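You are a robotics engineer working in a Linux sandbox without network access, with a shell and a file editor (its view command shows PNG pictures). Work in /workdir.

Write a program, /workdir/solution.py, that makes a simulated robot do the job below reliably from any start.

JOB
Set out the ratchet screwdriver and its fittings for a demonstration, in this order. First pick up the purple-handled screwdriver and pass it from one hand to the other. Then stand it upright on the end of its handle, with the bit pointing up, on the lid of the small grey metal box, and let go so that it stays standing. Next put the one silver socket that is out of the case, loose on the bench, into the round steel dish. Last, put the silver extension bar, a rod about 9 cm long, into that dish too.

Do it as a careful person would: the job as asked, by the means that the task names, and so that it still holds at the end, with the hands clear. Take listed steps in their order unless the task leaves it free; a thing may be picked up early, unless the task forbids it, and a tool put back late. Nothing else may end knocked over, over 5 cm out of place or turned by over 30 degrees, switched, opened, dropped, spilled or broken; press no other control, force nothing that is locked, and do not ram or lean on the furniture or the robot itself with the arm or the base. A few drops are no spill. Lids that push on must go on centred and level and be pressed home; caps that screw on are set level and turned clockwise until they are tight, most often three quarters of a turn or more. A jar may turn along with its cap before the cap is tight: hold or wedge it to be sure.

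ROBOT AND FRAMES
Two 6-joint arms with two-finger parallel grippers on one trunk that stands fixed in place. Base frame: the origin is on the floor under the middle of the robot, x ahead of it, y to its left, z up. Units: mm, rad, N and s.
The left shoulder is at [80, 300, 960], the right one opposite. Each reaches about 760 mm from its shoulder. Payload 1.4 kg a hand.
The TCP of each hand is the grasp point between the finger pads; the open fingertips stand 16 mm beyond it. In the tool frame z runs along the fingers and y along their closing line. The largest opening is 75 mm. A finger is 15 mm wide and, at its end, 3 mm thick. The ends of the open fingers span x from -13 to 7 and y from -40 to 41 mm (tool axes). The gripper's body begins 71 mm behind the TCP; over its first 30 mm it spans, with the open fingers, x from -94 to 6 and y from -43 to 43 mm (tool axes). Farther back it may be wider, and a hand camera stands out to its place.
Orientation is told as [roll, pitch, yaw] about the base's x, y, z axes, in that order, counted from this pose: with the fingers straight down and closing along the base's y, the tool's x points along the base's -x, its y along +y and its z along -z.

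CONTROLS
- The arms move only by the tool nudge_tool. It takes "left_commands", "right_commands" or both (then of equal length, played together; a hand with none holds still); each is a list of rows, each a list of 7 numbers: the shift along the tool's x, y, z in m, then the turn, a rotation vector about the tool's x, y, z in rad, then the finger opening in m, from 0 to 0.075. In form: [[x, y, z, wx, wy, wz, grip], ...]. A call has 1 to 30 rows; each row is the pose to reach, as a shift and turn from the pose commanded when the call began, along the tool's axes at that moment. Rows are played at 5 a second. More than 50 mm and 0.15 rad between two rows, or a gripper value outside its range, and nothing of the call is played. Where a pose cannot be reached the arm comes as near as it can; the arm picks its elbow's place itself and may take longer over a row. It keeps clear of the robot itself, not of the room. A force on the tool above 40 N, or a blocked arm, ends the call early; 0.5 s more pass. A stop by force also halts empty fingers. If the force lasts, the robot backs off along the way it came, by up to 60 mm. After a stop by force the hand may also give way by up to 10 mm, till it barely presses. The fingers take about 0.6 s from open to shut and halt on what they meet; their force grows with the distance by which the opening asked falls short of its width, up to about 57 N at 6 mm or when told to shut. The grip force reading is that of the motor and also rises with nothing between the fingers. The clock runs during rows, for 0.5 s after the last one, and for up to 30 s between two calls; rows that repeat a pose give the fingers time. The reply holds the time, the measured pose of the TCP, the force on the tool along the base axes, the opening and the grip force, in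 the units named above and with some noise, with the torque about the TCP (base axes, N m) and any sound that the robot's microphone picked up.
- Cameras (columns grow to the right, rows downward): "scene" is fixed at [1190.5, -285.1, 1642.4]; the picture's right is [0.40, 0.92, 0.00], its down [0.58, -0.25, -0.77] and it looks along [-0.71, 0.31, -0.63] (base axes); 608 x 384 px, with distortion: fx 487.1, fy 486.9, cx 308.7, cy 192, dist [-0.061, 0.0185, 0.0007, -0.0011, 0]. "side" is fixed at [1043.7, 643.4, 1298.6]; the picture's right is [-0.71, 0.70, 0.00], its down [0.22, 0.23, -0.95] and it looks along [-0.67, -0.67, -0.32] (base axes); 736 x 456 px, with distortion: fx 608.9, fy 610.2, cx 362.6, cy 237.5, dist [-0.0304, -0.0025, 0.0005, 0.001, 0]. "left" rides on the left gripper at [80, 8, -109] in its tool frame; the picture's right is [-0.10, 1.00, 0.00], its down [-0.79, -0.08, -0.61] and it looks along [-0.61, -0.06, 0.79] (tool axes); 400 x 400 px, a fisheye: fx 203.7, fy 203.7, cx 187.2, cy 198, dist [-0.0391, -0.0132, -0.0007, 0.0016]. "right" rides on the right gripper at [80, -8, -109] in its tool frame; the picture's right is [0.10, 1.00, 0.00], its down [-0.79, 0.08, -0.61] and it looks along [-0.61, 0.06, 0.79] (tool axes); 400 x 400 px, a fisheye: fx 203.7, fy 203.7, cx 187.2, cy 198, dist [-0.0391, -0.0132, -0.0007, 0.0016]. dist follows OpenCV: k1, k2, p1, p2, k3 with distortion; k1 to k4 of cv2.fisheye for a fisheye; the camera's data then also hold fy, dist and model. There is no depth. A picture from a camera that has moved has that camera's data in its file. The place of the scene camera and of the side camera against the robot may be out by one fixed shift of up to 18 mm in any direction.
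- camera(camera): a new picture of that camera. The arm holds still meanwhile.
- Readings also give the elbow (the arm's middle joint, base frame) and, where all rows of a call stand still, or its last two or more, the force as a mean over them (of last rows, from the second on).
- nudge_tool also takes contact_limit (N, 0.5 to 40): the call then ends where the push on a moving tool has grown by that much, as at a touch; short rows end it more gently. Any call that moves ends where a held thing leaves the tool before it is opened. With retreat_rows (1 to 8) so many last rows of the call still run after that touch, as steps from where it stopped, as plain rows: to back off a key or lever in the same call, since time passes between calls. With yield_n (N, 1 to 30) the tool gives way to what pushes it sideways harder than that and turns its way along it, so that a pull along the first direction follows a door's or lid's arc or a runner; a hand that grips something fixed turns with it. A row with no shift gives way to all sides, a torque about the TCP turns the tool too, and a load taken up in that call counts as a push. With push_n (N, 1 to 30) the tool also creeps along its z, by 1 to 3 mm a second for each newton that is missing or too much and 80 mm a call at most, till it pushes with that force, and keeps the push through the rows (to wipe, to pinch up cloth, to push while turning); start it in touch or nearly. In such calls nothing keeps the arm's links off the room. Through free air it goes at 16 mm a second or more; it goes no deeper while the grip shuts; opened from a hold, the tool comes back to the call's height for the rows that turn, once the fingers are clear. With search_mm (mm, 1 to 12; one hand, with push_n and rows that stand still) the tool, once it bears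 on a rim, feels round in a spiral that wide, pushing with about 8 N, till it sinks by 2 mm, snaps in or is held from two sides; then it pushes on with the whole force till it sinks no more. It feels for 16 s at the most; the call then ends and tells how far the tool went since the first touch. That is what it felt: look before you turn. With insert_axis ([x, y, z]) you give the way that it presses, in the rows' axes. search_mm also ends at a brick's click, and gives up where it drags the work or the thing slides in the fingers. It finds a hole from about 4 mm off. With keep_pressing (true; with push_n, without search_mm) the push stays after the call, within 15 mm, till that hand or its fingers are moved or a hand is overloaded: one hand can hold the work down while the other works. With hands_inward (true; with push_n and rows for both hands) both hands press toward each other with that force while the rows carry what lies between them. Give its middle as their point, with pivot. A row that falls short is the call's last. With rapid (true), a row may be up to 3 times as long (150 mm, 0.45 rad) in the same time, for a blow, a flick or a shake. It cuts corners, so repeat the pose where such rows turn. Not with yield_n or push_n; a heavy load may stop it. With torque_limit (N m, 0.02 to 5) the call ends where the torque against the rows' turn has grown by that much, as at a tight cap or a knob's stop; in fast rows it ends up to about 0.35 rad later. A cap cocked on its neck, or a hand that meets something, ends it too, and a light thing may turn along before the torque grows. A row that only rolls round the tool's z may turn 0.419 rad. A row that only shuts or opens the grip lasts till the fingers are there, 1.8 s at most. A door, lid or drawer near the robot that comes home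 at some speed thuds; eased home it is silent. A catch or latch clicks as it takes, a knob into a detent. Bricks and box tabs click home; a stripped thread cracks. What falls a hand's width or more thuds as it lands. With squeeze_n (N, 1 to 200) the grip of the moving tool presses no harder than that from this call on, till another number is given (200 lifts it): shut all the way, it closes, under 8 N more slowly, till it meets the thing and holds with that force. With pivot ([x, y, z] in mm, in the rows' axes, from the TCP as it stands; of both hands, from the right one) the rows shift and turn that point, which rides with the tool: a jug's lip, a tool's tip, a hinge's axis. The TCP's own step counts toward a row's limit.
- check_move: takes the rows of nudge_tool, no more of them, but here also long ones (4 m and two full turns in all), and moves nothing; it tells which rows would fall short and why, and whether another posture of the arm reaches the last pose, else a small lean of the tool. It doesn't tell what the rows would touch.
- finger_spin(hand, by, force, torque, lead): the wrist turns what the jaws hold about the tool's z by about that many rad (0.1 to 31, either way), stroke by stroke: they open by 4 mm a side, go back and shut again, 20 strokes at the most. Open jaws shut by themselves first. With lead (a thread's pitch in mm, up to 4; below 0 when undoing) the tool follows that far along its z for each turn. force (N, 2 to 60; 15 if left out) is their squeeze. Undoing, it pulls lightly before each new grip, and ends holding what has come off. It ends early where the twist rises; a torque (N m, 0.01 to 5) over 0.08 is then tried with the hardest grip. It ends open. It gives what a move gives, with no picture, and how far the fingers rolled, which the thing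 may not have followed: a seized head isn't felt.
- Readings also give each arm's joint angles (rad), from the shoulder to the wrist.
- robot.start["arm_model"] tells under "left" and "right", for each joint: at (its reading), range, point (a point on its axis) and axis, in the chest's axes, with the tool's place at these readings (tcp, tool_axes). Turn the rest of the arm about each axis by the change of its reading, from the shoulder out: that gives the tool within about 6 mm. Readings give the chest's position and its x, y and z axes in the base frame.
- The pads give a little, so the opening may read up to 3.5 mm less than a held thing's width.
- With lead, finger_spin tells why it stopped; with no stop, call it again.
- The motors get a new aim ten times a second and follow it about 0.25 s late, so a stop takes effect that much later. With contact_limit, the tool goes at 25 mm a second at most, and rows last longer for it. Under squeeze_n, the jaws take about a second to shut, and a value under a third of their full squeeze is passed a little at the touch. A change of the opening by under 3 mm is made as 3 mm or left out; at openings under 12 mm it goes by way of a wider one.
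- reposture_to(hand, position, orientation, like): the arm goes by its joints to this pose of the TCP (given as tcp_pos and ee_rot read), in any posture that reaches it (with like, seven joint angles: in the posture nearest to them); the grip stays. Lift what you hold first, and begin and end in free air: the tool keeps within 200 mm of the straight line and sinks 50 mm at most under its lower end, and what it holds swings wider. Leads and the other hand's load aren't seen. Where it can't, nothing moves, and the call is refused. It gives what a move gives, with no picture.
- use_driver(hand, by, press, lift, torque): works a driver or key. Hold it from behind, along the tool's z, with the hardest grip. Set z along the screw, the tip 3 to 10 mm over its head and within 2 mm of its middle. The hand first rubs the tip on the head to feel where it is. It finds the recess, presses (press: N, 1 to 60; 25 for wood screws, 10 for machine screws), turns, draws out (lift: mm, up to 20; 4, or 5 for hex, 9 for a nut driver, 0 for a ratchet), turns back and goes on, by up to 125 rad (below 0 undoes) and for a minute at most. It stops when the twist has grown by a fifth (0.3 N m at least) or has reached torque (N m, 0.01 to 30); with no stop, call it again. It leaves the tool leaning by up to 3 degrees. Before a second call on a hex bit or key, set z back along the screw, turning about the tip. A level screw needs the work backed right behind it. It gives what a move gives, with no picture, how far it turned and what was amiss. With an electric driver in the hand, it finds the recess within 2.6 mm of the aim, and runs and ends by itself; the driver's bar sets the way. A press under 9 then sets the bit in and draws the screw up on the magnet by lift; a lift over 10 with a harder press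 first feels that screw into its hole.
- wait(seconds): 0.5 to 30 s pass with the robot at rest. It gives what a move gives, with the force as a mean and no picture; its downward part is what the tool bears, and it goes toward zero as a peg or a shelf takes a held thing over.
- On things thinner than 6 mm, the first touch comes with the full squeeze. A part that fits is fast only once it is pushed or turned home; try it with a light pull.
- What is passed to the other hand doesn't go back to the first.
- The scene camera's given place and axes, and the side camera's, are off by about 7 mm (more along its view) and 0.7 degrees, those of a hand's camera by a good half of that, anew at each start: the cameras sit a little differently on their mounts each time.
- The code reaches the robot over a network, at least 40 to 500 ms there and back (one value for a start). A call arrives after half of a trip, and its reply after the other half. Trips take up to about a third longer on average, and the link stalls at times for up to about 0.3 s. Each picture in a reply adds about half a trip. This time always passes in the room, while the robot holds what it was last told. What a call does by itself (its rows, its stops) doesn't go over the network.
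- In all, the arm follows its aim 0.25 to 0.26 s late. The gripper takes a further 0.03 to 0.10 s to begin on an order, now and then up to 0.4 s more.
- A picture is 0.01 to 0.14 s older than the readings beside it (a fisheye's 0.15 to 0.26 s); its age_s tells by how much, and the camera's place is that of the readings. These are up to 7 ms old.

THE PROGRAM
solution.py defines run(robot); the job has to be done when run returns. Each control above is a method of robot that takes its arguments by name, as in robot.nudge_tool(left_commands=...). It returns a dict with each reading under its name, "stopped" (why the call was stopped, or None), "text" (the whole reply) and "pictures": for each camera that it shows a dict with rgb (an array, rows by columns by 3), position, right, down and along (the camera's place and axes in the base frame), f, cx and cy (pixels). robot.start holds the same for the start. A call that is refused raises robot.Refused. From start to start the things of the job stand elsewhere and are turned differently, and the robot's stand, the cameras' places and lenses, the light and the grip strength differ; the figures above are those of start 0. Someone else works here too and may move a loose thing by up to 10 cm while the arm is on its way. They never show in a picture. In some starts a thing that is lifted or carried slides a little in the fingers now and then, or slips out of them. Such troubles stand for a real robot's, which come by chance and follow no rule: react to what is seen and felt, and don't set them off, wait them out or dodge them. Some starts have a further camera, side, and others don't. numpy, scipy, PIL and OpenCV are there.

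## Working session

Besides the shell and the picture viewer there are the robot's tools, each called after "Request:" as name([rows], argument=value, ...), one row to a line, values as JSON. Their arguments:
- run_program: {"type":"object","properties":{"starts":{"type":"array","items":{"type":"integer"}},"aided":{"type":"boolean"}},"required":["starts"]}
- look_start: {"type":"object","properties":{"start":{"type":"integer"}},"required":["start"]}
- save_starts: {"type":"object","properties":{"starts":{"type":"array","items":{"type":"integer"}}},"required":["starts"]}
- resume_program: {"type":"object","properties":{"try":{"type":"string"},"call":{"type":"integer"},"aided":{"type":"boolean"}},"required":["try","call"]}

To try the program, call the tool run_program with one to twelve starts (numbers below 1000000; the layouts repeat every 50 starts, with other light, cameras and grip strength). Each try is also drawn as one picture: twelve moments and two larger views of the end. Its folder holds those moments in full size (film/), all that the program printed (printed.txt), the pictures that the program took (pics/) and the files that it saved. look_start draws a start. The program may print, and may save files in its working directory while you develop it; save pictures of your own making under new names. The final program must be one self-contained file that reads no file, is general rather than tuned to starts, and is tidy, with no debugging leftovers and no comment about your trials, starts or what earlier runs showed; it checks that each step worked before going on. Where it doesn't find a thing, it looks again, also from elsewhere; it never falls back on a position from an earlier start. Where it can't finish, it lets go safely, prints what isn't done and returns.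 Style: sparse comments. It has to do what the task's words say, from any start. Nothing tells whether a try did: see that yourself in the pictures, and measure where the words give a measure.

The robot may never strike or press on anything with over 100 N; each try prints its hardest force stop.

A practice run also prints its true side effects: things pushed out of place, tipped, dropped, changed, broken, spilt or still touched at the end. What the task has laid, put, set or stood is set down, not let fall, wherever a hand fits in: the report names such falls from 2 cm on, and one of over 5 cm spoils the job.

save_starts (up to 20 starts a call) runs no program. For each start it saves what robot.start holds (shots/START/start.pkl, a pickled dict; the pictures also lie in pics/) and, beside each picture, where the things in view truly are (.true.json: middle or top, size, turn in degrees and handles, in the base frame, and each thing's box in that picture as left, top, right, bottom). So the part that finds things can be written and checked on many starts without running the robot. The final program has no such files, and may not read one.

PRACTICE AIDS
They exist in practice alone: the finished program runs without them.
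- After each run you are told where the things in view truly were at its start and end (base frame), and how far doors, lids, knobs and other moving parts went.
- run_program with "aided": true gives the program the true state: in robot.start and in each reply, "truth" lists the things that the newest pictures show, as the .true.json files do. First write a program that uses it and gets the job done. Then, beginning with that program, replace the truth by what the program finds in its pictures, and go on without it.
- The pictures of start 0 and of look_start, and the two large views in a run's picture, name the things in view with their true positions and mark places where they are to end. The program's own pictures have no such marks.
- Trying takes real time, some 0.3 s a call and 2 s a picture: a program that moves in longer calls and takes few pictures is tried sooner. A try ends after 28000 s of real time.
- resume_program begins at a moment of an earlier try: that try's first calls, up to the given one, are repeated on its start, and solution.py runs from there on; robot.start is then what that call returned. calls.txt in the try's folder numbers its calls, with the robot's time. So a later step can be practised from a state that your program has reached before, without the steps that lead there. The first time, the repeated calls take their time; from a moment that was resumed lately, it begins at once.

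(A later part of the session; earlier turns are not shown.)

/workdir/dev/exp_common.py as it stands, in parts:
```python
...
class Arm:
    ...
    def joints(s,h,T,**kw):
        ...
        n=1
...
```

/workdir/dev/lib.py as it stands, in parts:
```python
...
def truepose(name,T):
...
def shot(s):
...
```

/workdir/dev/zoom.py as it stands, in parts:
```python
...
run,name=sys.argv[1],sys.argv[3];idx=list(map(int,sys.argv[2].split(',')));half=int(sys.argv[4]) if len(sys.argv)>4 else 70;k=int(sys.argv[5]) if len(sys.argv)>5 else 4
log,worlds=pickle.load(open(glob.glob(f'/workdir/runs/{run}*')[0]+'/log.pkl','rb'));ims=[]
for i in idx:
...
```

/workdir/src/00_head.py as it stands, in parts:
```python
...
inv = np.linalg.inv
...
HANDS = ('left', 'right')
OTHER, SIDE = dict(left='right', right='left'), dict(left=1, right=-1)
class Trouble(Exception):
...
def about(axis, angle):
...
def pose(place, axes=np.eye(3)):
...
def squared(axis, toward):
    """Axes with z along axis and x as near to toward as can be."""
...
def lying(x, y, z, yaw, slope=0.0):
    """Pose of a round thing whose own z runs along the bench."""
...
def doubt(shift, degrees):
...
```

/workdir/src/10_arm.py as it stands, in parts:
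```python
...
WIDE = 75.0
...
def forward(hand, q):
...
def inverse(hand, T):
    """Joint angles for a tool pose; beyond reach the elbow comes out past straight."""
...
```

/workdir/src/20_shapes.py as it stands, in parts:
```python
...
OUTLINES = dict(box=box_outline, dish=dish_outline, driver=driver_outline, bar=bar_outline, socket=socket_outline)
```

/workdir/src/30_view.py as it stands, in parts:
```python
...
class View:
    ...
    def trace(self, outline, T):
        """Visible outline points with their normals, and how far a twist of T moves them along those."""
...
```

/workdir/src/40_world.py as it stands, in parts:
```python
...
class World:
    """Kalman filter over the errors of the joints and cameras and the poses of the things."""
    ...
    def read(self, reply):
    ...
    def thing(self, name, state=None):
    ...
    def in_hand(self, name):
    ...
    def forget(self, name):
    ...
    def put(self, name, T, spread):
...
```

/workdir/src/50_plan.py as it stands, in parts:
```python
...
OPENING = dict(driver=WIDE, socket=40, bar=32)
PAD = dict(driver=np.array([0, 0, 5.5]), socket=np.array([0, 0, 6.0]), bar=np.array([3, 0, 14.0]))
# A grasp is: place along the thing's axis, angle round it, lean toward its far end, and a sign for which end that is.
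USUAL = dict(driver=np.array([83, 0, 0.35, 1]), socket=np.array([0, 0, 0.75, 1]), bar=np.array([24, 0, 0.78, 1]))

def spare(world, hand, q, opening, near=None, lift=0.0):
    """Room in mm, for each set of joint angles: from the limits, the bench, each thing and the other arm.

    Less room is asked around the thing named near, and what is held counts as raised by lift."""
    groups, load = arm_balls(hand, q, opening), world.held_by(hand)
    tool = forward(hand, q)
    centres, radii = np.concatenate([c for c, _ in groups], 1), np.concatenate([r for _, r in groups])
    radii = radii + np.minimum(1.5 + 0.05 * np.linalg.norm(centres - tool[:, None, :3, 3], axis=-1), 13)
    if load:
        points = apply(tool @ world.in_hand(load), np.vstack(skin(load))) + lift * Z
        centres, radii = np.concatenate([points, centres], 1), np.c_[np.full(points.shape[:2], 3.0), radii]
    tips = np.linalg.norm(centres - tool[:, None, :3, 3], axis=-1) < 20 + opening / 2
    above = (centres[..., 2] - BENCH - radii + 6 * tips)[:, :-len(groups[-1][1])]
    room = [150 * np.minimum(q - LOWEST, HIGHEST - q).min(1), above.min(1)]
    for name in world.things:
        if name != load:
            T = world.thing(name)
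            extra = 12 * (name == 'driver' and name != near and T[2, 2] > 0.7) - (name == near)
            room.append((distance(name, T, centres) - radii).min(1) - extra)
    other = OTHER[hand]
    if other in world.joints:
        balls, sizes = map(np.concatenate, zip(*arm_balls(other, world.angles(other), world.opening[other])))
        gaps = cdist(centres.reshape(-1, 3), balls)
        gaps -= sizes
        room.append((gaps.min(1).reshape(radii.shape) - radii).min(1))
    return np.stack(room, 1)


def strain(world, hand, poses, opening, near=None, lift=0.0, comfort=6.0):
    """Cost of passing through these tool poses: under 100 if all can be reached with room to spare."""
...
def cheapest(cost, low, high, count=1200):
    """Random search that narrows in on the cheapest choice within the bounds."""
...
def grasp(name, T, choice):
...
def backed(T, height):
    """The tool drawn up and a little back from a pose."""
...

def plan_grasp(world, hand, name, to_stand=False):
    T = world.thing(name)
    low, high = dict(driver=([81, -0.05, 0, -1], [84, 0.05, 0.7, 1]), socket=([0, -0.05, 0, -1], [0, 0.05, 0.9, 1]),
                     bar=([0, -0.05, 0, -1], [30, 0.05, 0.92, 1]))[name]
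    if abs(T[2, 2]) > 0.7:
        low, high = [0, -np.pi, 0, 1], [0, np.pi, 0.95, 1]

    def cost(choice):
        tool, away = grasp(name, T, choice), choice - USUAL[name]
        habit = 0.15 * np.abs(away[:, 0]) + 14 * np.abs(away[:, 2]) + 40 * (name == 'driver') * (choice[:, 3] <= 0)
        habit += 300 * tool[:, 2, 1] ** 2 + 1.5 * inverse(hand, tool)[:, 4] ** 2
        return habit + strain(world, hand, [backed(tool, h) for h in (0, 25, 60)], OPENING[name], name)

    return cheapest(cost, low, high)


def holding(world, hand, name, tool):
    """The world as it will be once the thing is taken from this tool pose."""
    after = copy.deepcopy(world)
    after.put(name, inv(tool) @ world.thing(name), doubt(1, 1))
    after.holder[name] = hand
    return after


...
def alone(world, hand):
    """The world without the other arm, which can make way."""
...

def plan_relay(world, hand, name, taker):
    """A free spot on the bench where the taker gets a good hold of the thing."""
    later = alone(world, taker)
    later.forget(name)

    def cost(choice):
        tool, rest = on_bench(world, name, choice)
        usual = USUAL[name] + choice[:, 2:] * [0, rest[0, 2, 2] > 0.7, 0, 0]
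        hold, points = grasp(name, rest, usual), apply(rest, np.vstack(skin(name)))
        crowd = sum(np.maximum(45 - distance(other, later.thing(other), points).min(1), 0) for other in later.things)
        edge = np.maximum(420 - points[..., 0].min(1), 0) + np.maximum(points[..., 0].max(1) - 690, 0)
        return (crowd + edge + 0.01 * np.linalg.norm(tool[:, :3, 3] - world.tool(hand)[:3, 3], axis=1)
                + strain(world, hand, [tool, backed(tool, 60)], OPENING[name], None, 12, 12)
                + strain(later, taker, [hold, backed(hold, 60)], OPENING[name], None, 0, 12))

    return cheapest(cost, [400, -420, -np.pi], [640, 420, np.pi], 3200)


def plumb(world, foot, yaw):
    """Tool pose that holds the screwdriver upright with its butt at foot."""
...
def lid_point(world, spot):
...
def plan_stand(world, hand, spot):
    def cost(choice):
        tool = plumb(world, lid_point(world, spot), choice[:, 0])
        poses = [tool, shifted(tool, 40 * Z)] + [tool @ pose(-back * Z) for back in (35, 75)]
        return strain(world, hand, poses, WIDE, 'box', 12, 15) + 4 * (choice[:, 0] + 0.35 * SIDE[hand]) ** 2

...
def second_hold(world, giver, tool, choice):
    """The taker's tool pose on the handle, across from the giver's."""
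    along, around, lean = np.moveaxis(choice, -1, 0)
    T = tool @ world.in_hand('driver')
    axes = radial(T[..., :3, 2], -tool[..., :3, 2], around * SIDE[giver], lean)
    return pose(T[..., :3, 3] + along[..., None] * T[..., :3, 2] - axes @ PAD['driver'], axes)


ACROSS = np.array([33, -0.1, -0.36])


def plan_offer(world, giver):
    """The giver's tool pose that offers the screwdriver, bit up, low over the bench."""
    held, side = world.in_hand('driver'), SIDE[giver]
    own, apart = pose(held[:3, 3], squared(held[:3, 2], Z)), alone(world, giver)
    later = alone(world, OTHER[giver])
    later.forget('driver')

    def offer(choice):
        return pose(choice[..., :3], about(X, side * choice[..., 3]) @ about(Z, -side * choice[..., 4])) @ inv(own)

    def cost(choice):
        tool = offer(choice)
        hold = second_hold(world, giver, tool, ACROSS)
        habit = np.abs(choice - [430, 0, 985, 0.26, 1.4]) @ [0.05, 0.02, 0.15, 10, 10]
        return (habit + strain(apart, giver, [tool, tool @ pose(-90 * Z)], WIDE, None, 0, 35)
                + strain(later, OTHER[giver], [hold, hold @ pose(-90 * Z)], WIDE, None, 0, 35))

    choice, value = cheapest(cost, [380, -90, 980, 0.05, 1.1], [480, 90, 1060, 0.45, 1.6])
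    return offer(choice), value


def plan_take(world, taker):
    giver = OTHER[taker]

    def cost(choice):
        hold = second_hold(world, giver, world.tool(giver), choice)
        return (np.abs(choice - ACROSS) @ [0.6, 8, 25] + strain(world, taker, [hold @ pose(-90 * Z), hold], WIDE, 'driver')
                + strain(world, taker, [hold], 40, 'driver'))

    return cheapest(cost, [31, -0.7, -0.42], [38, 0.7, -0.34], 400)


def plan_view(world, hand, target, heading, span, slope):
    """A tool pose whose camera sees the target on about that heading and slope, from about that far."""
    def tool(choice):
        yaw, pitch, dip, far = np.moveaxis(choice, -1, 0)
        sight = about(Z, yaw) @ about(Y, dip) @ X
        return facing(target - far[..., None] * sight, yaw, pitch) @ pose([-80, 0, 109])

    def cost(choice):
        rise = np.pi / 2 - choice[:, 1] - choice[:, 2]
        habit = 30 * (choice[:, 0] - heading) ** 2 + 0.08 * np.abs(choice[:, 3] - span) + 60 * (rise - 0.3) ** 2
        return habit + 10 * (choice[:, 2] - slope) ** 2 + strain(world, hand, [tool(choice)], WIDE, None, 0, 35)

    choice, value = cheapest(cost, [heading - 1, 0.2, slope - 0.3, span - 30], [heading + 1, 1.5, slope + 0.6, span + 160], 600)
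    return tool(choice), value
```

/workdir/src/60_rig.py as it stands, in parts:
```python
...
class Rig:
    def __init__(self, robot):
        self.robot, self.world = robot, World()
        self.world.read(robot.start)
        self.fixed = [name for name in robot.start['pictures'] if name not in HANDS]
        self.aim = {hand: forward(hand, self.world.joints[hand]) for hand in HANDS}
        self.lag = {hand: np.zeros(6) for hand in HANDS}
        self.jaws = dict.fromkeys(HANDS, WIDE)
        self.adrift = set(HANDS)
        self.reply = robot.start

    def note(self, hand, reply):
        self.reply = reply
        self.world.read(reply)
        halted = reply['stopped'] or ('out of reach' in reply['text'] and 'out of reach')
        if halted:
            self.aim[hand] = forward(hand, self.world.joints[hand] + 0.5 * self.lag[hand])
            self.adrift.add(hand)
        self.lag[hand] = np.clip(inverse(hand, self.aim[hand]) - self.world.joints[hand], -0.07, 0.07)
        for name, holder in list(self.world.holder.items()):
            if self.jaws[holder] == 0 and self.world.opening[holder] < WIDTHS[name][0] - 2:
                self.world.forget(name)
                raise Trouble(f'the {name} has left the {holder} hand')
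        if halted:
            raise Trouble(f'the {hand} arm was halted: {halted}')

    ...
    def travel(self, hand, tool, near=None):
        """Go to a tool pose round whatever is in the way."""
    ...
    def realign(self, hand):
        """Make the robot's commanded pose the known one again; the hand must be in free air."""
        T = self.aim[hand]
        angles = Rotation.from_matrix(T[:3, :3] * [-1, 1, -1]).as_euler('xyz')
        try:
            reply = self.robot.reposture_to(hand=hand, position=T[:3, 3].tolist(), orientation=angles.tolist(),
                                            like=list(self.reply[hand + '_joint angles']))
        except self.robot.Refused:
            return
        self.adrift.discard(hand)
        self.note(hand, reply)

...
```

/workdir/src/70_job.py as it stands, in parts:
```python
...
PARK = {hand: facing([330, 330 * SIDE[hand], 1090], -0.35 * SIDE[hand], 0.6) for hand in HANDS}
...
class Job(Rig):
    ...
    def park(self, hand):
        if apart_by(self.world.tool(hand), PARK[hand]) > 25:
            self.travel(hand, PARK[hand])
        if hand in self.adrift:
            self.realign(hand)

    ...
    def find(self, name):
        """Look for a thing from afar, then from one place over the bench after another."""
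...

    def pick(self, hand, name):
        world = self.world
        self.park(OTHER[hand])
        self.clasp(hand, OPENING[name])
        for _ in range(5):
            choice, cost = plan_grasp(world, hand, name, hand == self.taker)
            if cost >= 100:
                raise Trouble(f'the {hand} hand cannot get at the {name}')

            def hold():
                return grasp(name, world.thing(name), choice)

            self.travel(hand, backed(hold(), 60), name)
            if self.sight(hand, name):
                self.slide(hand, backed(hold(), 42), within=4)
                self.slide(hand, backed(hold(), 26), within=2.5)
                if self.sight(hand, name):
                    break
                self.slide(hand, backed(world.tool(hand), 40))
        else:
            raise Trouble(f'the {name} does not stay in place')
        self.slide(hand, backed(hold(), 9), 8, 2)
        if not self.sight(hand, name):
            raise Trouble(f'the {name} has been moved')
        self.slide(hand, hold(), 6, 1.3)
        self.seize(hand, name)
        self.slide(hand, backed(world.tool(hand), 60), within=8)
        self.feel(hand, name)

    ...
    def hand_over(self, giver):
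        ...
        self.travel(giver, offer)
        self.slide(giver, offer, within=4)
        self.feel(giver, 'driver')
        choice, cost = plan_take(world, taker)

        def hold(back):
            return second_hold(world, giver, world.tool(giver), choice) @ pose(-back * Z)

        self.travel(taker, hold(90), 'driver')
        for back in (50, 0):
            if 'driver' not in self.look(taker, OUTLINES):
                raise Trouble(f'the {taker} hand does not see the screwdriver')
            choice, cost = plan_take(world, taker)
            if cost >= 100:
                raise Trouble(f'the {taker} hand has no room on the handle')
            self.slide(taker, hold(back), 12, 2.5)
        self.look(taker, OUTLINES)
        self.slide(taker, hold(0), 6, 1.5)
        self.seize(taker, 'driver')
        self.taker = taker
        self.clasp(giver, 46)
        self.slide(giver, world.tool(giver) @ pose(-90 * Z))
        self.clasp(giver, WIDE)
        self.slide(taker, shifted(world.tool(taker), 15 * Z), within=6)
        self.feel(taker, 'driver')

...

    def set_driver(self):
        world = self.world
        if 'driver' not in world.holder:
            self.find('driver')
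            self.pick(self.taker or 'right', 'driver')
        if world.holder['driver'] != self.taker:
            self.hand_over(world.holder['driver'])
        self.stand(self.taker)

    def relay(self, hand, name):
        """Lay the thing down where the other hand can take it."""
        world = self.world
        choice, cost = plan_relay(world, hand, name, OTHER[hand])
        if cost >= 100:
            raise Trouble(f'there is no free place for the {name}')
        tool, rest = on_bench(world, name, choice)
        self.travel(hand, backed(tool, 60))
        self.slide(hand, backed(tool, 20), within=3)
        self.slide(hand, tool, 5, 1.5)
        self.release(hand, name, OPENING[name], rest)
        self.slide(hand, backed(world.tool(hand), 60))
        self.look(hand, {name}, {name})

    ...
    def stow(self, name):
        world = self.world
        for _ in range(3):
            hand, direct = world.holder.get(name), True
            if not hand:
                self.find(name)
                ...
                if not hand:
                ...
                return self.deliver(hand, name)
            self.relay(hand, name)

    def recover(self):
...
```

```bash
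cd /workdir; cat > dev/tr.py <<'E'
# usage: tr.py RUN from to [names]  compact trace between call indices
import sys,re,glob
run=sys.argv[1];a,b=int(sys.argv[2]),int(sys.argv[3]);keep=sys.argv[4].split(',') if len(sys.argv)>4 else None
i=0
for l in open(glob.glob(f'/workdir/runs/{run}*')[0]+'/trace.txt'):
    l=l.rstrip();m=re.match(r'\s*(?:o |\[)(\d+)',l)
    if m: i=int(m.group(1))
    if not a<=i<=b or "['stops so far: " in l: continue
    l=re.sub(r' lag \[[^]]*\]','',l)
    if l.lstrip().startswith('o '):
        parts=re.sub(r' [\d.]+s$','',l).split(' | ')
        l=' | '.join([parts[0]]+[p for p in parts[1:] if (p.split()[0] in keep if keep else p.split()[1]!='0.00')])
    l=re.sub(r'(?<=\S) +',' ',l).replace('[ ','[').replace(' ]',']').replace('. ',' ').replace('.]',']')
    print(l[:230])
E
python3 dev/tr.py 010_start25 10 90 driver,box; python3 dev/tr.py 010_start15 8 75 driver
```

```text
  o 10 side | box 0.61 [-1.1 -4.3 -0.1] | driver 0.70 [-3.9 -4.1 -0.1]
 [10 t17] pick right driver
   clasp right 75 -> 75.0
  * plan_grasp [83.03 -0 0.35 0.55] 0.1
   travel right x1 to [467 -505 982] err [-2 5.5 3.9] [-0 -0.5 0.4] w 75.0 F [-5 3 -3]
  o 13 right | box 0.00 [-5.8 -3.5 -0] | driver 0.52 [-9.5 -2.8 -0.1]
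   slide right x2 to [464 -504 964] err [0.9 -1.1 -3.5] [0.1 0.2 -0.2] w 75.0 F [-3 0 -0]
   slide right x2 to [466 -504 948] err [-1.1 -0.6 -1.9] [0 0.3 -0.2] w 75.0 F [-2 2 -2]
  o 18 right | box 0.00 [-8.2 -2.8 0.1] | driver 0.45 [-12.3 -1.6 -0.1]
   slide right x4 to [466 -503 931] err [0.5 1.1 1.1] [0.1 0 0.1] w 75.0 F [2 -2 -1]
  o 23 right | box 0.00 @[471 -3 900] | driver 0.46 [-12.9 -1.3 -0.1]
   slide right x2 to [467 -502 922] err [-0.3 0.2 0.6] [-0.1 -0.3 -0] w 75.0 F [4 -2 2]
  [25 t39] seize right driver
    clasp right 0 -> 29.4
   slide right x2 to [456 -502 983] err [-0.5 -0.5 0.5] [0 0.3 -0.2] w 29.4 F [1 0 -4]
  o 29 right | box 0.00 [-8.8 -2.7 0.1] | driver 0.43 [-13 -0.5 1.1]
 [29 t44] hand_over right
   clasp left 75 -> 75.0
  * plan_offer [429.55 -2.78 1072.58] 8.3
   travel right x1 to [430 -3 1073] err [4 -2.2 2.4] [-0.4 0 -0.3] w 29.4 F [5 -0 -2]
   slide right x1 to [430 -3 1073] err [-1.4 -0.7 2.3] [0.2 -0.4 0.1] w 29.4 F [3 1 -2]
  o 33 right | box 0.00 [-8.8 -2.7 0.1] | driver 0.37 [-19.1 13.1 10.3] tilt[-0.4 11.9] true[-1.1 14.9] z985.3
  * plan_take [32.96 -0.1 -0.36] 6.0
   travel left x1 to [432 90 1042] err [0.6 0.4 5.4] [0 -1 0.2] w 75.0 F [-0 2 2]
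  o 35 left | box 0.68 [-6.4 -7.1 0] | driver 0.69 [-5 -0.3 0.6] tilt[0.3 11.3] true[-0.7 14.9] z985.3
  * plan_take [32.97 -0.1 -0.35] 6.1
   slide left x2 to [446 36 1027] err [0.9 0.4 1.1] [0 -0 -0] w 75.0 F [-3 -1 -1]
  o 38 left | box 0.78 [-4.7 -7.3 -0] | driver 0.68 [-3.6 -1 -0.3] tilt[0.1 10.9] true[-0.7 14.9] z985.3
  * plan_take [32.98 -0.1 -0.36] 6.1
   slide left x2 to [445 -14 1018] err [0.7 0.5 -0.1] [0.4 -0.3 0] w 75.0 F [-3 2 0]
  o 41 left | box 0.79 [-4 -7.3 -0] | driver 0.64 [-3.2 -2.1 -0.4] tilt[0 10.5] true[-0.7 14.9] z985.3
   slide left x1 to [445 -15 1018] err [-0.6 -0.4 -1.2] [-0.3 0.1 -0.2] w 75.0 F [-3 2 -0]
  [42 t70] seize left driver
    clasp left 0 -> 32.5
   clasp right 46 -> 35.5
   slide right x1 to [428 -107 1057] err [-7.8 41.7 15.6] [2.5 -2.1 2] w 36.3 F [2 24 -1]
   clasp right 75 -> 40.3
   slide left x4 to [431 -53 1038] err [-2.5 -6.4 -6.3] [1.2 -0.1 0.4] w 47.0 F [6 -22 -5]
  o 51 left | box 0.00 [-4 -7.4 -0] | driver 0.00 [-27.8 -73.8 47.9] tilt[-2.5 9] true[-16.7 -33.4] z947.4
 [51 t92] stand left
   TEXT stopped in row 11 (right hand): the arm was blocked (hand on the other arm); the commanded pose is now the measured one ['heard: thud', 'stops so far: 1', 'stopped in row 11 (right hand): the arm was blocked (hand on the o
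Trouble: the right arm was halted: stopped in row 11 (right hand): the arm was blocked (hand on the other arm); the commanded pose is now the measured one.
[52 t95] recover
   TEXT None ['heard: thud', 'stops so far: 1']
  clasp right 75 -> 46.0
Trouble: the driver has left the left hand.
[54 t103] recover
  clasp left 32 -> 31.9
  travel left x1 to [330 330 1090] err [-33.7 -46.8 -13.2] [-4.1 -0.2 -0.2] w 31.9 F [0 -0 -2]
  clasp right 75 -> 75.0
[58 t112] set_driver
 [58 t112] find driver
  o 59 scene | box 0.64 [-4 -7.4 -0] | driver 0.00
  o 60 side | box 0.61 [-4.1 -7.3 -0.1] | driver 0.00
   travel left x1 to [330 330 1090] err [-11.2 -37.9 -0.6] [-3.4 -0.9 0.3] w 31.9 F [-2 -2 -4]
  o 62 left | box 0.73 [-3 -8.4 -0.1] | driver 0.00
  o 63 right | box 0.74 [-3.2 -8.6 -0] | driver 0.00
  o 64 scene | box 0.64 [-3.3 -8.6 -0] | driver 0.00
  o 65 side | box 0.60 [-3.3 -8.6 -0] | driver 0.00
  * plan_view [409.21 172.9 1024.37] 0.0
   travel left x1 to [409 173 1024] err [-0.6 -31 -2.5] [-1.1 2.3 -0.4] w 31.9 F [-4 2 -2]
  o 67 left | box 0.74 [-2.7 -8.6 0] | driver 0.00
   travel left x1 to [330 330 1090] err [-15.1 -40.7 -2.4] [-3.1 -2.6 0.3] w 31.9 F [3 -1 2]
  * plan_view [408.79 -171.74 1024.37] 0.0
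   travel right x1 to [409 -172 1024] err [-2 -6.8 -1.2] [0.2 0.4 0] w 75.0 F [-1 -2 -0]
  o 70 right | box 0.68 [-2.9 -8.4 0] | driver 0.00
   travel right x1 to [330 -330 1090] err [6.8 1.2 4.3] [-0.4 -0.2 -0.4] w 75.0 F [2 1 2]
  * plan_view [552.38 152.32 1018.17] 0.1
   travel left x1 to [552 152 1018] err [-2.6 -16.6 0.4] [-1.8 1.2 -0.4] w 31.9 F [-4 2 -1]
  o 73 left | box 0.62 [-1.1 -9.6 0.1] | driver 0.00
   travel left x1 to [330 330 1090] err [-9.8 -36.2 -5.4] [-2 -2 1] w 31.9 F [2 -1 1]
  * plan_view [551.38 -149.04 1018.17] 0.1
   travel right x1 to [551 -149 1018] err [-0.7 -3.9 4.8] [0.6 -0.6 0.7] w 75.0 F [-7 -3 -4]
  o 76 right | box 0.77 [-1.7 -10 0.1] | driver 0.00
   travel right x1 to [330 -330 1090] err [-0.4 1.6 -3.2] [0.2 1.9 -0.6] w 75.0 F [3 1 4]
  * plan_view [409.65 385.92 1025.84] 0.0
   travel left x1 to [410 386 1026] err [-14.4 -34.1 -3] [-3.8 0.2 -1] w 31.9 F [-2 -1 -1]
  o 79 left | box 0.00 [-1.6 -10.1 0.1] | driver 0.00
   travel left x1 to [330 330 1090] err [-7.5 -30.6 0.3] [-1.5 -1.2 1.9] w 31.9 F [2 1 1]
  * plan_view [409.94 -384.71 1025.84] 0.0
   travel right x1 to [410 -385 1026] err [-3.8 1.6 1.5] [0.2 -0.1 1] w 75.0 F [-3 1 -2]
  o 82 right | box 0.82 [-2.1 -10.3 0.1] | driver 0.00
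   travel right x1 to [330 -330 1090] err [6.4 -4.7 2.4] [-0.4 -0.5 -1.2] w 75.0 F [2 -1 1]
  * plan_view [577.17 343.04 1017.84] 0.1
   travel left x1 to [577 343 1018] err [-17.8 -16.3 -4.1] [-2.9 0.7 -0.5] w 31.9 F [-6 0 -2]
  o 85 left | box 0.00 [-1.9 -10.4 0.1] | driver 0.00
   travel left x1 to [330 330 1090] err [-8.5 -31.5 1.7] [-1.6 -1.2 1.7] w 31.9 F [0 -1 0]
  * plan_view [577.04 -344.6 1017.84] 0.1
   travel right x1 to [577 -345 1018] err [-1.7 -1.4 -0.1] [0.1 -0.2 0.4] w 75.0 F [-10 0 -5]
  o 88 right | box 0.00 @[478 -10 900] | driver 0.00
   travel right x1 to [330 -330 1090] err [-0.2 0.5 1.8] [0.6 1.2 -0.4] w 75.0 F [3 0 4]
  * plan_view [432.88 8.73 1026.62] 0.1
   travel left x1 to [433 9 1027] err [12.5 -26 0.6] [-0.3 1.1 0] w 31.9 F [-2 2 -2]
 o 8 right | driver 0.52 [-5.5 -1.5 -0.2]
[8 t14] set_driver
 [8 t14] find driver
  o 9 scene
  o 10 side | driver 0.63 [-7 -2.1 -0.2]
 [10 t14] pick right driver
   clasp right 75 -> 74.9
  * plan_grasp [83.02 0 0.35 1] 0.0
   travel right x1 to [413 -303 982] err [2 1.7 5.3] [0.8 -0.9 0] w 74.9 F [0 -1 2]
  o 13 right | driver 0.43 [-1.9 -2 -0.2]
   slide right x1 to [421 -303 964] err [0.2 1.6 -0.2] [0.1 -0.4 0] w 74.9 F [-0 -0 2]
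   slide right x1 to [424 -303 948] err [0.7 0.6 1.6] [-0.1 -0 -0.2] w 74.9 F [0 0 1]
  o 16 right | driver 0.43 [-0.6 -1.9 -0.2]
   slide right x1 to [428 -303 931] err [-1.5 0.7 0.6] [-0 -0.1 0] w 74.9 F [-0 1 1]
  o 18 right | driver 0.40 [-0.4 -1.7 -0.2]
   slide right x1 to [429 -303 922] err [-0 0.9 -0.8] [-0.1 0.2 0.1] w 74.9 F [-1 1 2]
  [19 t30] seize right driver
    clasp right 0 -> 30.8
   slide right x2 to [421 -303 981] err [0.6 -0.2 0.4] [-0 0.2 -0.1] w 30.8 F [-2 1 -5]
  o 23 right | driver 0.00 [-1 -1.8 1.4]
 [23 t36] hand_over right
   clasp left 75 -> 74.9
  * plan_offer [428.88 23.07 1108.6] 12.2
   TEXT stopped in row 8 (right hand): the held thing left the tool; the commanded pose is now the measured one ['heard: thud', 'stopped in row 8 (right hand): the held thing left the tool; the commanded pose is now the measured o
Trouble: the driver has left the right hand.
[25 t41] recover
  clasp left 75 -> 74.9
  clasp right 32 -> 31.9
  travel right x1 to [330 -330 1090] err [0.5 -1.7 -1.6] [-0.4 0.5 -0] w 31.9 F [1 1 -2]
[29 t48] set_driver
 [29 t48] find driver
  o 30 scene
  o 31 side | driver 0.68 [0.3 -2.1 -0.2]
 [31 t48] pick right driver
   clasp right 75 -> 74.5
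  * plan_grasp [83.01 0 0.35 0.78] 0.0
   travel right x1 to [506 -193 982] err [0.2 -2.8 7.9] [1 -1 0.1] w 74.5 F [-5 -2 -2]
  o 34 right | driver 0.46 [0.2 -2.9 -0.2]
   slide right x1 to [508 -194 964] err [1.1 0.6 2] [0.1 -0.5 -0] w 74.5 F [-3 -1 0]
   slide right x1 to [511 -195 948] err [-0.2 1.3 1.1] [0 0.1 0] w 74.5 F [-1 -1 1]
  o 37 right | driver 0.42 [0.6 -2.8 -0.3]
   slide right x2 to [514 -195 931] err [0.4 1.5 -0.9] [0 0.1 0] w 74.5 F [-0 0 1]
  o 40 right | driver 0.40 [0.7 -3.1 -0.3]
   slide right x1 to [515 -195 922] err [-0.6 0.6 0.2] [0 0.1 -0] w 74.5 F [0 1 3]
  [41 t65] seize right driver
    clasp right 0 -> 29.6
   TEXT stopped in row 7 (right hand): the held thing left the tool; the commanded pose is now the measured one ['stopped in row 7 (right hand): the held thing left the tool; the commanded pose is now the measured one']
Trouble: the driver has left the right hand.
[43 t70] recover
  clasp left 75 -> 74.9
  clasp right 32 -> 31.9
  slide right x1 to [504 -198 970] err [-0.3 -0.5 -2] [-0 0.2 -0] w 31.9 F [-4 -1 -2]
  travel right x1 to [330 -330 1090] err [3.2 -0.3 1.6] [-0.2 -0.4 -0.3] w 31.9 F [2 -1 3]
[48 t78] set_driver
 [48 t78] find driver
  o 49 scene
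  o 50 side | driver 0.66 [-1.4 0.9 -2.2]
 [50 t78] pick right driver
   clasp right 75 -> 74.9
  * plan_grasp [83.01 0 0.35 0.2] 0.0
   travel right x1 to [498 -188 982] err [-4.5 -2 3] [0.4 0.3 0.4] w 74.9 F [-5 -2 -1]
  o 53 right | driver 0.55 [0.8 -2.4 -2]
   slide right x1 to [503 -191 964] err [0.4 2.6 2.6] [0.2 -0.5 0.1] w 74.9 F [-1 -1 2]
   slide right x1 to [505 -192 948] err [0.6 0.9 1.4] [0 -0.3 -0.2] w 74.9 F [0 0 2]
  o 56 right | driver 0.50 [1.1 -2 -2.1]
   slide right x4 to [508 -192 931] err [0.8 0.5 -1.9] [0 0.1 -0.1] w 74.9 F [4 0 2]
  o 61 right | driver 0.47 [1.5 -1.9 -2.2]
   slide right x2 to [510 -192 922] err [-0.2 0.2 -0.3] [0 -0.2 -0.1] w 74.9 F [3 0 1]
  [63 t99] seize right driver
    clasp right 0 -> 29.3
   slide right x2 to [501 -191 981] err [-2.3 0.7 -3.4] [-0.2 0.8 0.4] w 29.3 F [0 -0 -3]
  o 67 right | driver 0.44 [4.5 -2.4 -5.2]
 [67 t104] hand_over right
   clasp left 75 -> 74.9
  * plan_offer [430.01 21.05 1104.59] 11.6
   travel right x1 to [430 21 1105] err [0.9 0.6 3] [0.1 1.3 -0.2] w 29.3 F [4 1 -2]
   slide right x1 to [430 21 1105] err [-1.5 -0 3.4] [0.1 -0.8 0.2] w 29.3 F [3 2 -1]
  o 71 right | driver 0.44 [1.5 7.2 8.6] tilt[-0.9 10.2] true[-0.4 12.2] z1021.7
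  * plan_take [33 -0.19 -0.35] 6.8
   travel left x1 to [428 114 1079] err [1.3 4.5 -0.8] [0.6 0.1 0.9] w 74.9 F [-2 -1 -2]
  o 73 left | driver 0.55 [-0.3 0.5 2.7] tilt[-0.5 11.3] true[-0.4 12.2] z1021.7
  * plan_take [33 -0.17 -0.34] 7.0
   slide left x2 to [427 68 1065] err [-0.3 -0.9 0.3] [-0.1 -0.2 0.1] w 74.9 F [2 1 -1]
```

```bash
cd /workdir; python3 dev/show.py 010_start15 18,23,40,61,67,71 1.0 3; python3 - <<'E'
exec(open('dev/lib.py').read())
import pickle
log,worlds=pickle.load(open('runs/010_start15/log.pkl','rb'))
for i in list(range(19,27))+list(range(41,45))+list(range(63,72)):
    n,kw,r=log[i];T={t['name']:t for t in r.get('truth',[])};U=truepose('driver',T)
    print(i,n,r.get('right_tcp_pos'),r.get('right_grip_width'),r.get('right_grip_force'),r.get('right_moment'),None if U is None else (U[:3,3],U[:3,2]))
E
```

```text
19 nudge_tool [433.4, -299.7, 917.3] 74.9 0.0 [-0.03, 0.05, -0.02] (array([ 348.52, -300.  ,  914.61]), array([1.  , 0.  , 0.03]))
20 nudge_tool [434.0, -301.6, 916.9] 30.8 53.9 [-0.08, 0.11, -0.04] (array([ 348.52, -301.  ,  914.61]), array([1.  , 0.  , 0.03]))
21 nudge_tool [420.3, -301.5, 961.3] 30.8 54.2 [0.0, -0.05, -0.03] (array([ 334.52, -301.  ,  962.38]), array([ 1.  ,  0.  , -0.03]))
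22 nudge_tool [426.1, -301.6, 977.0] 30.8 53.2 [0.01, -0.07, -0.01] (array([ 340.52, -301.  ,  973.61]), array([1.  , 0.  , 0.03]))
23 camera None None None None (array([ 340.52, -301.  ,  973.61]), array([1.  , 0.  , 0.03]))
24 nudge_tool [426.2, -301.4, 977.1] 30.8 54.4 [0.02, -0.02, 0.0] (array([ 340.52, -301.  ,  973.61]), array([1.  , 0.  , 0.03]))
25 nudge_tool [499.1, -203.6, 1016.2] 0.0 36.6 [0.01, 0.0, 0.0] (array([ 433.57, -181.22,  916.65]), array([ 1.  , -0.05,  0.01]))
26 nudge_tool [499.1, -203.5, 1016.2] 0.0 36.2 [-0.03, -0.03, -0.01] (array([ 433.61, -186.88,  914.61]), array([ 1.  , -0.06,  0.03]))
41 nudge_tool [516.9, -191.2, 918.8] 74.5 0.0 [0.05, 0.06, 0.02] (array([ 433.61, -186.88,  914.61]), array([ 1.  , -0.06,  0.03]))
42 nudge_tool [516.9, -193.3, 917.2] 29.6 53.4 [-0.05, 0.03, -0.01] (array([ 433.61, -187.88,  914.61]), array([ 1.  , -0.06,  0.03]))
43 nudge_tool [507.0, -194.3, 963.1] 0.0 42.1 [0.0, 0.03, 0.01] (array([ 427.76, -181.78,  916.65]), array([ 1.  , -0.1 ,  0.01]))
44 nudge_tool [507.0, -194.3, 963.2] 0.0 41.9 [-0.01, 0.01, 0.0] (array([ 427.76, -181.78,  916.65]), array([ 1.  , -0.1 ,  0.01]))
63 nudge_tool [510.9, -189.1, 919.7] 74.9 0.0 [0.01, 0.07, 0.02] (array([ 427.76, -181.78,  916.65]), array([ 1.  , -0.1 ,  0.01]))
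64 nudge_tool [511.4, -189.1, 919.5] 29.3 53.3 [0.05, -0.07, 0.0] (array([ 427.76, -181.78,  916.65]), array([ 1.  , -0.1 ,  0.01]))
65 nudge_tool [500.0, -190.6, 964.9] 29.3 53.2 [0.01, 0.0, 0.03] (array([ 415.75, -184.16,  964.73]), array([ 1.  , -0.09, -0.03]))
66 nudge_tool [500.3, -187.4, 975.9] 29.3 54.0 [-0.01, -0.03, 0.04] (array([ 415.72, -180.16,  973.35]), array([ 1.  , -0.09, -0.01]))
67 camera None None None None (array([ 415.72, -180.16,  973.35]), array([ 1.  , -0.09, -0.01]))
68 nudge_tool [500.3, -187.3, 976.1] 29.3 54.0 [0.02, 0.02, 0.06] (array([ 415.72, -180.16,  973.35]), array([ 1.  , -0.09, -0.01]))
69 nudge_tool [428.6, 20.3, 1105.6] 29.3 53.7 [-0.04, 0.08, -0.04] (array([ 427.27,    6.58, 1020.76]), array([0.03, 0.21, 0.98]))
70 nudge_tool [426.2, 19.7, 1105.9] 29.3 53.3 [-0.03, 0.09, -0.04] (array([ 428.35,    6.58, 1021.73]), array([-0.01,  0.21,  0.98]))
71 camera None None None None (array([ 428.35,    6.58, 1021.73]), array([-0.01,  0.21,  0.98]))
```

View /tmp/show.png

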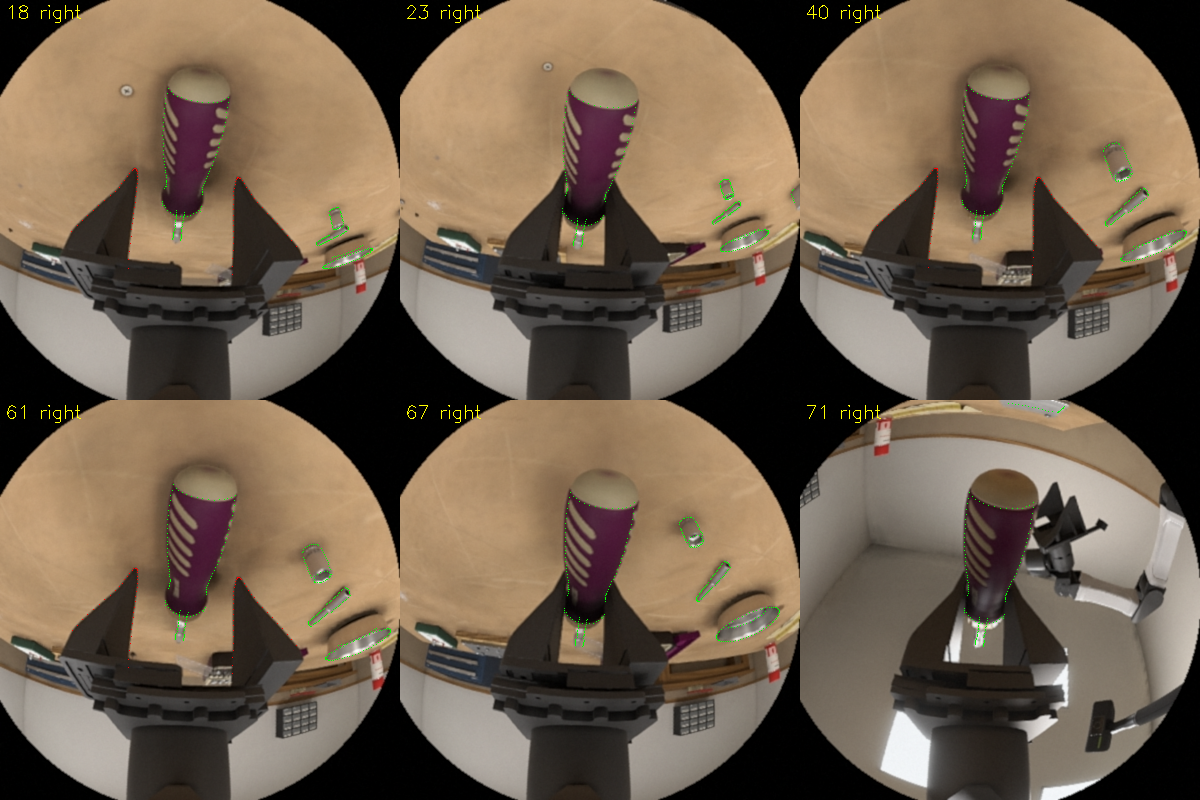

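```bash
cd /workdir
python3 - <<'E'
p='/workdir/src/50_plan.py';s=open(p).read()
a=s.index("PAD = dict(");b=s.index("def spare(")
s=s[:a]+'''PAD = dict(driver=np.zeros(3), socket=np.array([0, 0, 6.0]), bar=np.array([3, 0, 14.0]))
# A grasp is: place along the thing's axis, angle round it, lean toward its far end, and a sign for which end that is.
# For each use: the usual grasp and the bounds.
GRASPS = {use: np.array(rows, float) for use, rows in dict(
    offer=[(44, 0, 0.5, 1), (42, -0.05, 0.4, 1), (46, 0.05, 0.8, 1)],
    stand=[(79, 0, 0.03, 1), (77, -0.05, -0.08, 1), (81, 0.05, 0.08, 1)],
    driver=[(76, 0, 0.35, 1), (72, -0.05, 0, -1), (80, 0.05, 0.8, 1)],
    socket=[(0, 0, 0.75, 1), (0, -0.05, 0, -1), (0, 0.05, 0.9, 1)],
    bar=[(24, 0, 0.78, 1), (0, -0.05, 0, -1), (30, 0.05, 0.92, 1)]).items()}


'''+s[b:]
a=s.index("def plan_grasp(");b=s.index("def holding(")
s=s[:a]+'''def plan_grasp(world, hand, name, use=None):
    T, (usual, low, high) = world.thing(name), GRASPS[use or name]
    if abs(T[2, 2]) > 0.7:
        low, high = [0, -np.pi, 0, 1], [0, np.pi, 0.95, 1]

    def cost(choice):
        tool = grasp(name, T, choice)
        habit = np.abs(choice - usual) @ [0.15, 0, 14, 0] + 300 * tool[:, 2, 1] ** 2 + 1.5 * inverse(hand, tool)[:, 4] ** 2
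        return habit + strain(world, hand, [backed(tool, h) for h in (0, 25, 60)], OPENING[name], name)

    return cheapest(cost, low, high)


'''+s[b:]
s=s.replace("def plan_relay(world, hand, name, taker):","def plan_relay(world, hand, name, taker, use=None):").replace("usual = USUAL[name] + choice","usual = GRASPS[use or name][0] + choice")
s=s.replace("    return pose(T[..., :3, 3] + along[..., None] * T[..., :3, 2] - axes @ PAD['driver'], axes)\n","    return pose(T[..., :3, 3] + along[..., None] * T[..., :3, 2], axes)\n")
a=s.index("ACROSS = ");b=s.index("def plan_view(")
s=s[:a]+'''def plan_offer(world, giver):
    """The giver's tool pose that offers the screwdriver level and low over the bench."""
    held, side, apart = world.in_hand('driver'), SIDE[giver], alone(world, giver)
    own, later = pose(held[:3, 3], squared(held[:3, 2], Z)), alone(world, OTHER[giver])
    later.forget('driver')

    def offer(choice):
        x, y, z, yaw, slope, swing = np.moveaxis(choice, -1, 0)[:6]
        return lying(x, y, z, yaw, slope) @ pose(np.zeros(3), about(Z, -side * swing)) @ inv(own)

    def cost(choice):
        tool = offer(choice)
        hold = second_hold(world, giver, tool, GRASPS['stand'][0, :3] + choice[:, 6:] * [0, 1, 0])
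        habit = np.abs(choice - [440, 0, 965, 0, 0.1, 1.0, -1.1]) @ [0.05, 0.02, 0.15, 5, 10, 8, 8]
        return (habit + strain(apart, giver, [tool, tool @ pose(-80 * Z)], WIDE, None, 0, 25)
                + strain(later, OTHER[giver], [hold, hold @ pose(-80 * Z)], WIDE, None, 0, 25))

    choice, value = cheapest(cost, [390, -150, 955, -0.5, 0, 0.6, -1.3], [500, 150, 1040, 0.5, 0.7, 1.3, -0.6], 2400)
    return offer(choice), value


def plan_take(world, taker):
    giver, (usual, low, high) = OTHER[taker], GRASPS['stand'][:, :3]

    def cost(choice):
        hold = second_hold(world, giver, world.tool(giver), choice)
        habit = np.abs(choice - usual - [0, -1.1, 0]) @ [0.6, 5, 25]
        return habit + sum(strain(world, taker, [hold @ pose(-back * Z)], opening, 'driver', 0, 12)
                           for back, opening in ((80, WIDE), (0, WIDE), (0, 30))) / 2

    return cheapest(cost, low + [0, -1.4, 0], high + [3, -0.3, 0], 400)


'''+s[b:]
s=s.replace("+ 4 * (choice[:, 0] + 0.35 * SIDE[hand]) ** 2","+ 4 * (choice[:, 0] + 0.5 * SIDE[hand]) ** 2")
open(p,'w').write(s)

p='/workdir/src/60_rig.py';s=open(p).read()
s=s.replace("""        self.adrift = set(HANDS)
""","")
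s=s.replace("""        if halted:
            self.aim[hand] = forward(hand, self.world.joints[hand] + 0.5 * self.lag[hand])
            self.adrift.add(hand)
        self.lag[hand] = np.clip(inverse(hand, self.aim[hand]) - self.world.joints[hand], -0.07, 0.07)
""","""        for arm in HANDS:
            if reply['stopped'] or (halted and arm == hand):
                self.aim[arm] = forward(arm, self.world.joints[arm])
            self.lag[arm] = np.clip(inverse(arm, self.aim[arm]) - self.world.joints[arm], -0.09, 0.09)
""").replace("        self.adrift.discard(hand)\n","")
open(p,'w').write(s)

p='/workdir/src/70_job.py';s=open(p).read()
s=s.replace("if hand in self.adrift:","if np.abs(self.lag[hand]).max() > 0.035:")
s=s.replace("def pick(self, hand, name):","def pick(self, hand, name, use=None):").replace("plan_grasp(world, hand, name, hand == self.taker)","plan_grasp(world, hand, name, use)")
s=s.replace("self.travel(taker, hold(90), 'driver')","self.travel(taker, hold(80), 'driver')").replace("for back in (50, 0):","for back in (40, 0):").replace("pose(-90 * Z))","pose(-80 * Z))")
s=s.replace("""            self.find('driver')
            self.pick(self.taker or 'right', 'driver')
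""","""            self.fetch(*((self.taker, 'stand') if self.taker else ('right', 'offer')))
""")
s=s.replace("""    def set_driver(self):""","""    def fetch(self, hand, use):
        \"\"\"Pick up the screwdriver for a use; where it lies awkwardly, first lay it better.\"\"\"
        for _ in range(4):
            self.find('driver')
            if plan_grasp(alone(self.world, hand), hand, 'driver', use)[1] < 100:
                return self.pick(hand, 'driver', use)
            mover = min(HANDS, key=lambda h: plan_grasp(alone(self.world, h), h, 'driver')[1] + 60 * (h != hand))
            self.pick(mover, 'driver')
            self.relay(mover, 'driver', hand, use)
        raise Trouble('the screwdriver cannot be taken the right way')

    def set_driver(self):""")
s=s.replace('''    def relay(self, hand, name):
        """Lay the thing down where the other hand can take it."""''','''    def relay(self, hand, name, taker, use=None):
        """Lay the thing down where the taker can get at it."""''').replace("plan_relay(world, hand, name, OTHER[hand])","plan_relay(world, hand, name, taker, use)").replace("self.relay(hand, name)\n","self.relay(hand, name, OTHER[hand])\n")
open(p,'w').write(s)
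E
cat > dev/t_plan.py <<'E'
exec(open('dev/lib.py').read())
import time
for s in map(int,sys.argv[1:]):
    d,T=shot(s);w=World();w.read(d);t0=time.time()
    for n in OUTLINES: w.put(n,truepose(n,T),doubt(1,1))
    for h in HANDS: w.joints[h]=inverse(h,PARK[h])
    c,v=plan_grasp(w,'right','driver','offer');line=f'{s} box {w.thing("box")[:2,3]} drv {v:.0f}'
    spot=(0,0)
    u=holding(w,'right','driver',grasp('driver',w.thing('driver'),c));O,v=plan_offer(u,'right');u.joints['right']=inverse('right',O)
    c,v2=plan_take(u,'left');line+=f' offer {u.thing("driver")[:3,3].round()} {u.thing("driver")[:3,2]} {O[:3,2]} {v:.0f} take {c} {v2:.0f}'
    H=second_hold(u,'right',O,c);line+=f' room {spare(u,"left",inverse("left",H)[None],30)[0,-1]:.0f}';u=holding(u,'left','driver',H);u.joints['right']=w.joints['right']
    c,v=plan_stand(u,'left',spot);line+=f' stand {c} {v:.0f}'
    foot=lid_point(w,spot);u.joints['left']=inverse('left',plumb(u,foot,c[0]));line+=f' {spare(u,"left",u.joints["left"][None],75,"box",12)[0].round()}'
    for b in(1.,2.1):
        V,v=plan_view(u,'right',foot+90*Z,c[0]+b,240,.3);line+=f' view {np.degrees(np.arctan2(V[1,2],V[0,2])-c[0]):.0f} {v:.0f}'
    print(line,flush=True)
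E
OMP_NUM_THREADS=1 python3 dev/t_plan.py 0 1 2 3 4 5 6 15 25 27
```

```text
0 box [480. 150.] drv 1 offer [441. -26. 966.] [0.99 0.   0.11] [ 0.53  0.74 -0.42] 1 take [79.24 -0.98  0.03] 75 room 8 stand [-0.99] 7 [ 37.   7.  10. 146. 222. 139. 415.] view 60 3 view 121 0
1 box [430. 200.] drv 1 offer [439.   1. 964.] [0.99 0.01 0.1 ] [ 0.52  0.74 -0.42] 0 take [79.3  -0.97  0.03] 75 room 8 stand [-1.05] 1003 [ 13.   7.  10.  78. 222. 156. 453.] view 69 4 view 121 0
2 box [480. 200.] drv 1 offer [440.  -7. 966.] [1.   0.   0.09] [ 0.52  0.74 -0.43] 0 take [79.53 -0.97  0.03] 75 room 8 stand [-0.94] 6 [ 34.   7.  10. 146. 222.  80. 460.] view 62 3 view 121 0
3 box [480. 100.] drv 1 offer [438. -69. 966.] [ 0.99 -0.03  0.1 ] [ 0.55  0.72 -0.43] 2 take [78.98 -0.98  0.03] 75 room 8 stand [0.13] 7 [ 42.   7.  10. 218. 216. 134. 290.] view 58 3 view 90 9
4 box [480. 200.] drv 1 offer [437.  27. 965.] [ 0.99 -0.05  0.1 ] [ 0.56  0.71 -0.43] 1 take [79.39 -0.97  0.03] 75 room 8 stand [-0.94] 6 [ 34.   7.  10. 193. 222. 245. 460.] view 62 3 view 121 0
5 box [480. 200.] drv 1 offer [438.  -2. 965.] [ 0.99 -0.    0.11] [ 0.53  0.74 -0.42] 0 take [79.3  -0.97  0.03] 75 room 8 stand [-0.94] 6 [ 34.   7.  10. 151. 222. 223. 460.] view 62 3 view 122 0
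6 box [480. 100.] drv 1 offer [439. -77. 965.] [ 1.   -0.01  0.1 ] [ 0.53  0.74 -0.41] 2 take [79.12 -0.97  0.03] 75 room 8 stand [0.13] 7 [ 42.   7.  10. 193. 216. 117. 290.] view 59 2 view 91 9
15 box [430. 200.] drv 1 offer [437.   1. 965.] [0.97 0.   0.22] [ 0.57  0.74 -0.36] 2 take [79.09 -0.97  0.03] 75 room 8 stand [-1.05] 1003 [ 13.   7.  10. 137. 222. 273. 453.] view 69 3 view 121 0
25 box [480.   0.] drv 1 offer [ 439. -127.  965.] [ 0.94 -0.04  0.34] [ 0.64  0.72 -0.27] 6 take [79.77 -0.98  0.03] 75 room 9 stand [-0.33] 5 [ 56.   8.  10. 189. 220. 198. 235.] view 56 2 view 107 2
27 box [480. 100.] drv 1 offer [440. -89. 965.] [ 0.99 -0.01  0.11] [ 0.53  0.74 -0.42] 2 take [79.   -0.98  0.03] 75 room 8 stand [0.13] 7 [ 42.   7.  10.  64. 216. 173. 290.] view 56 2 view 91 9
```

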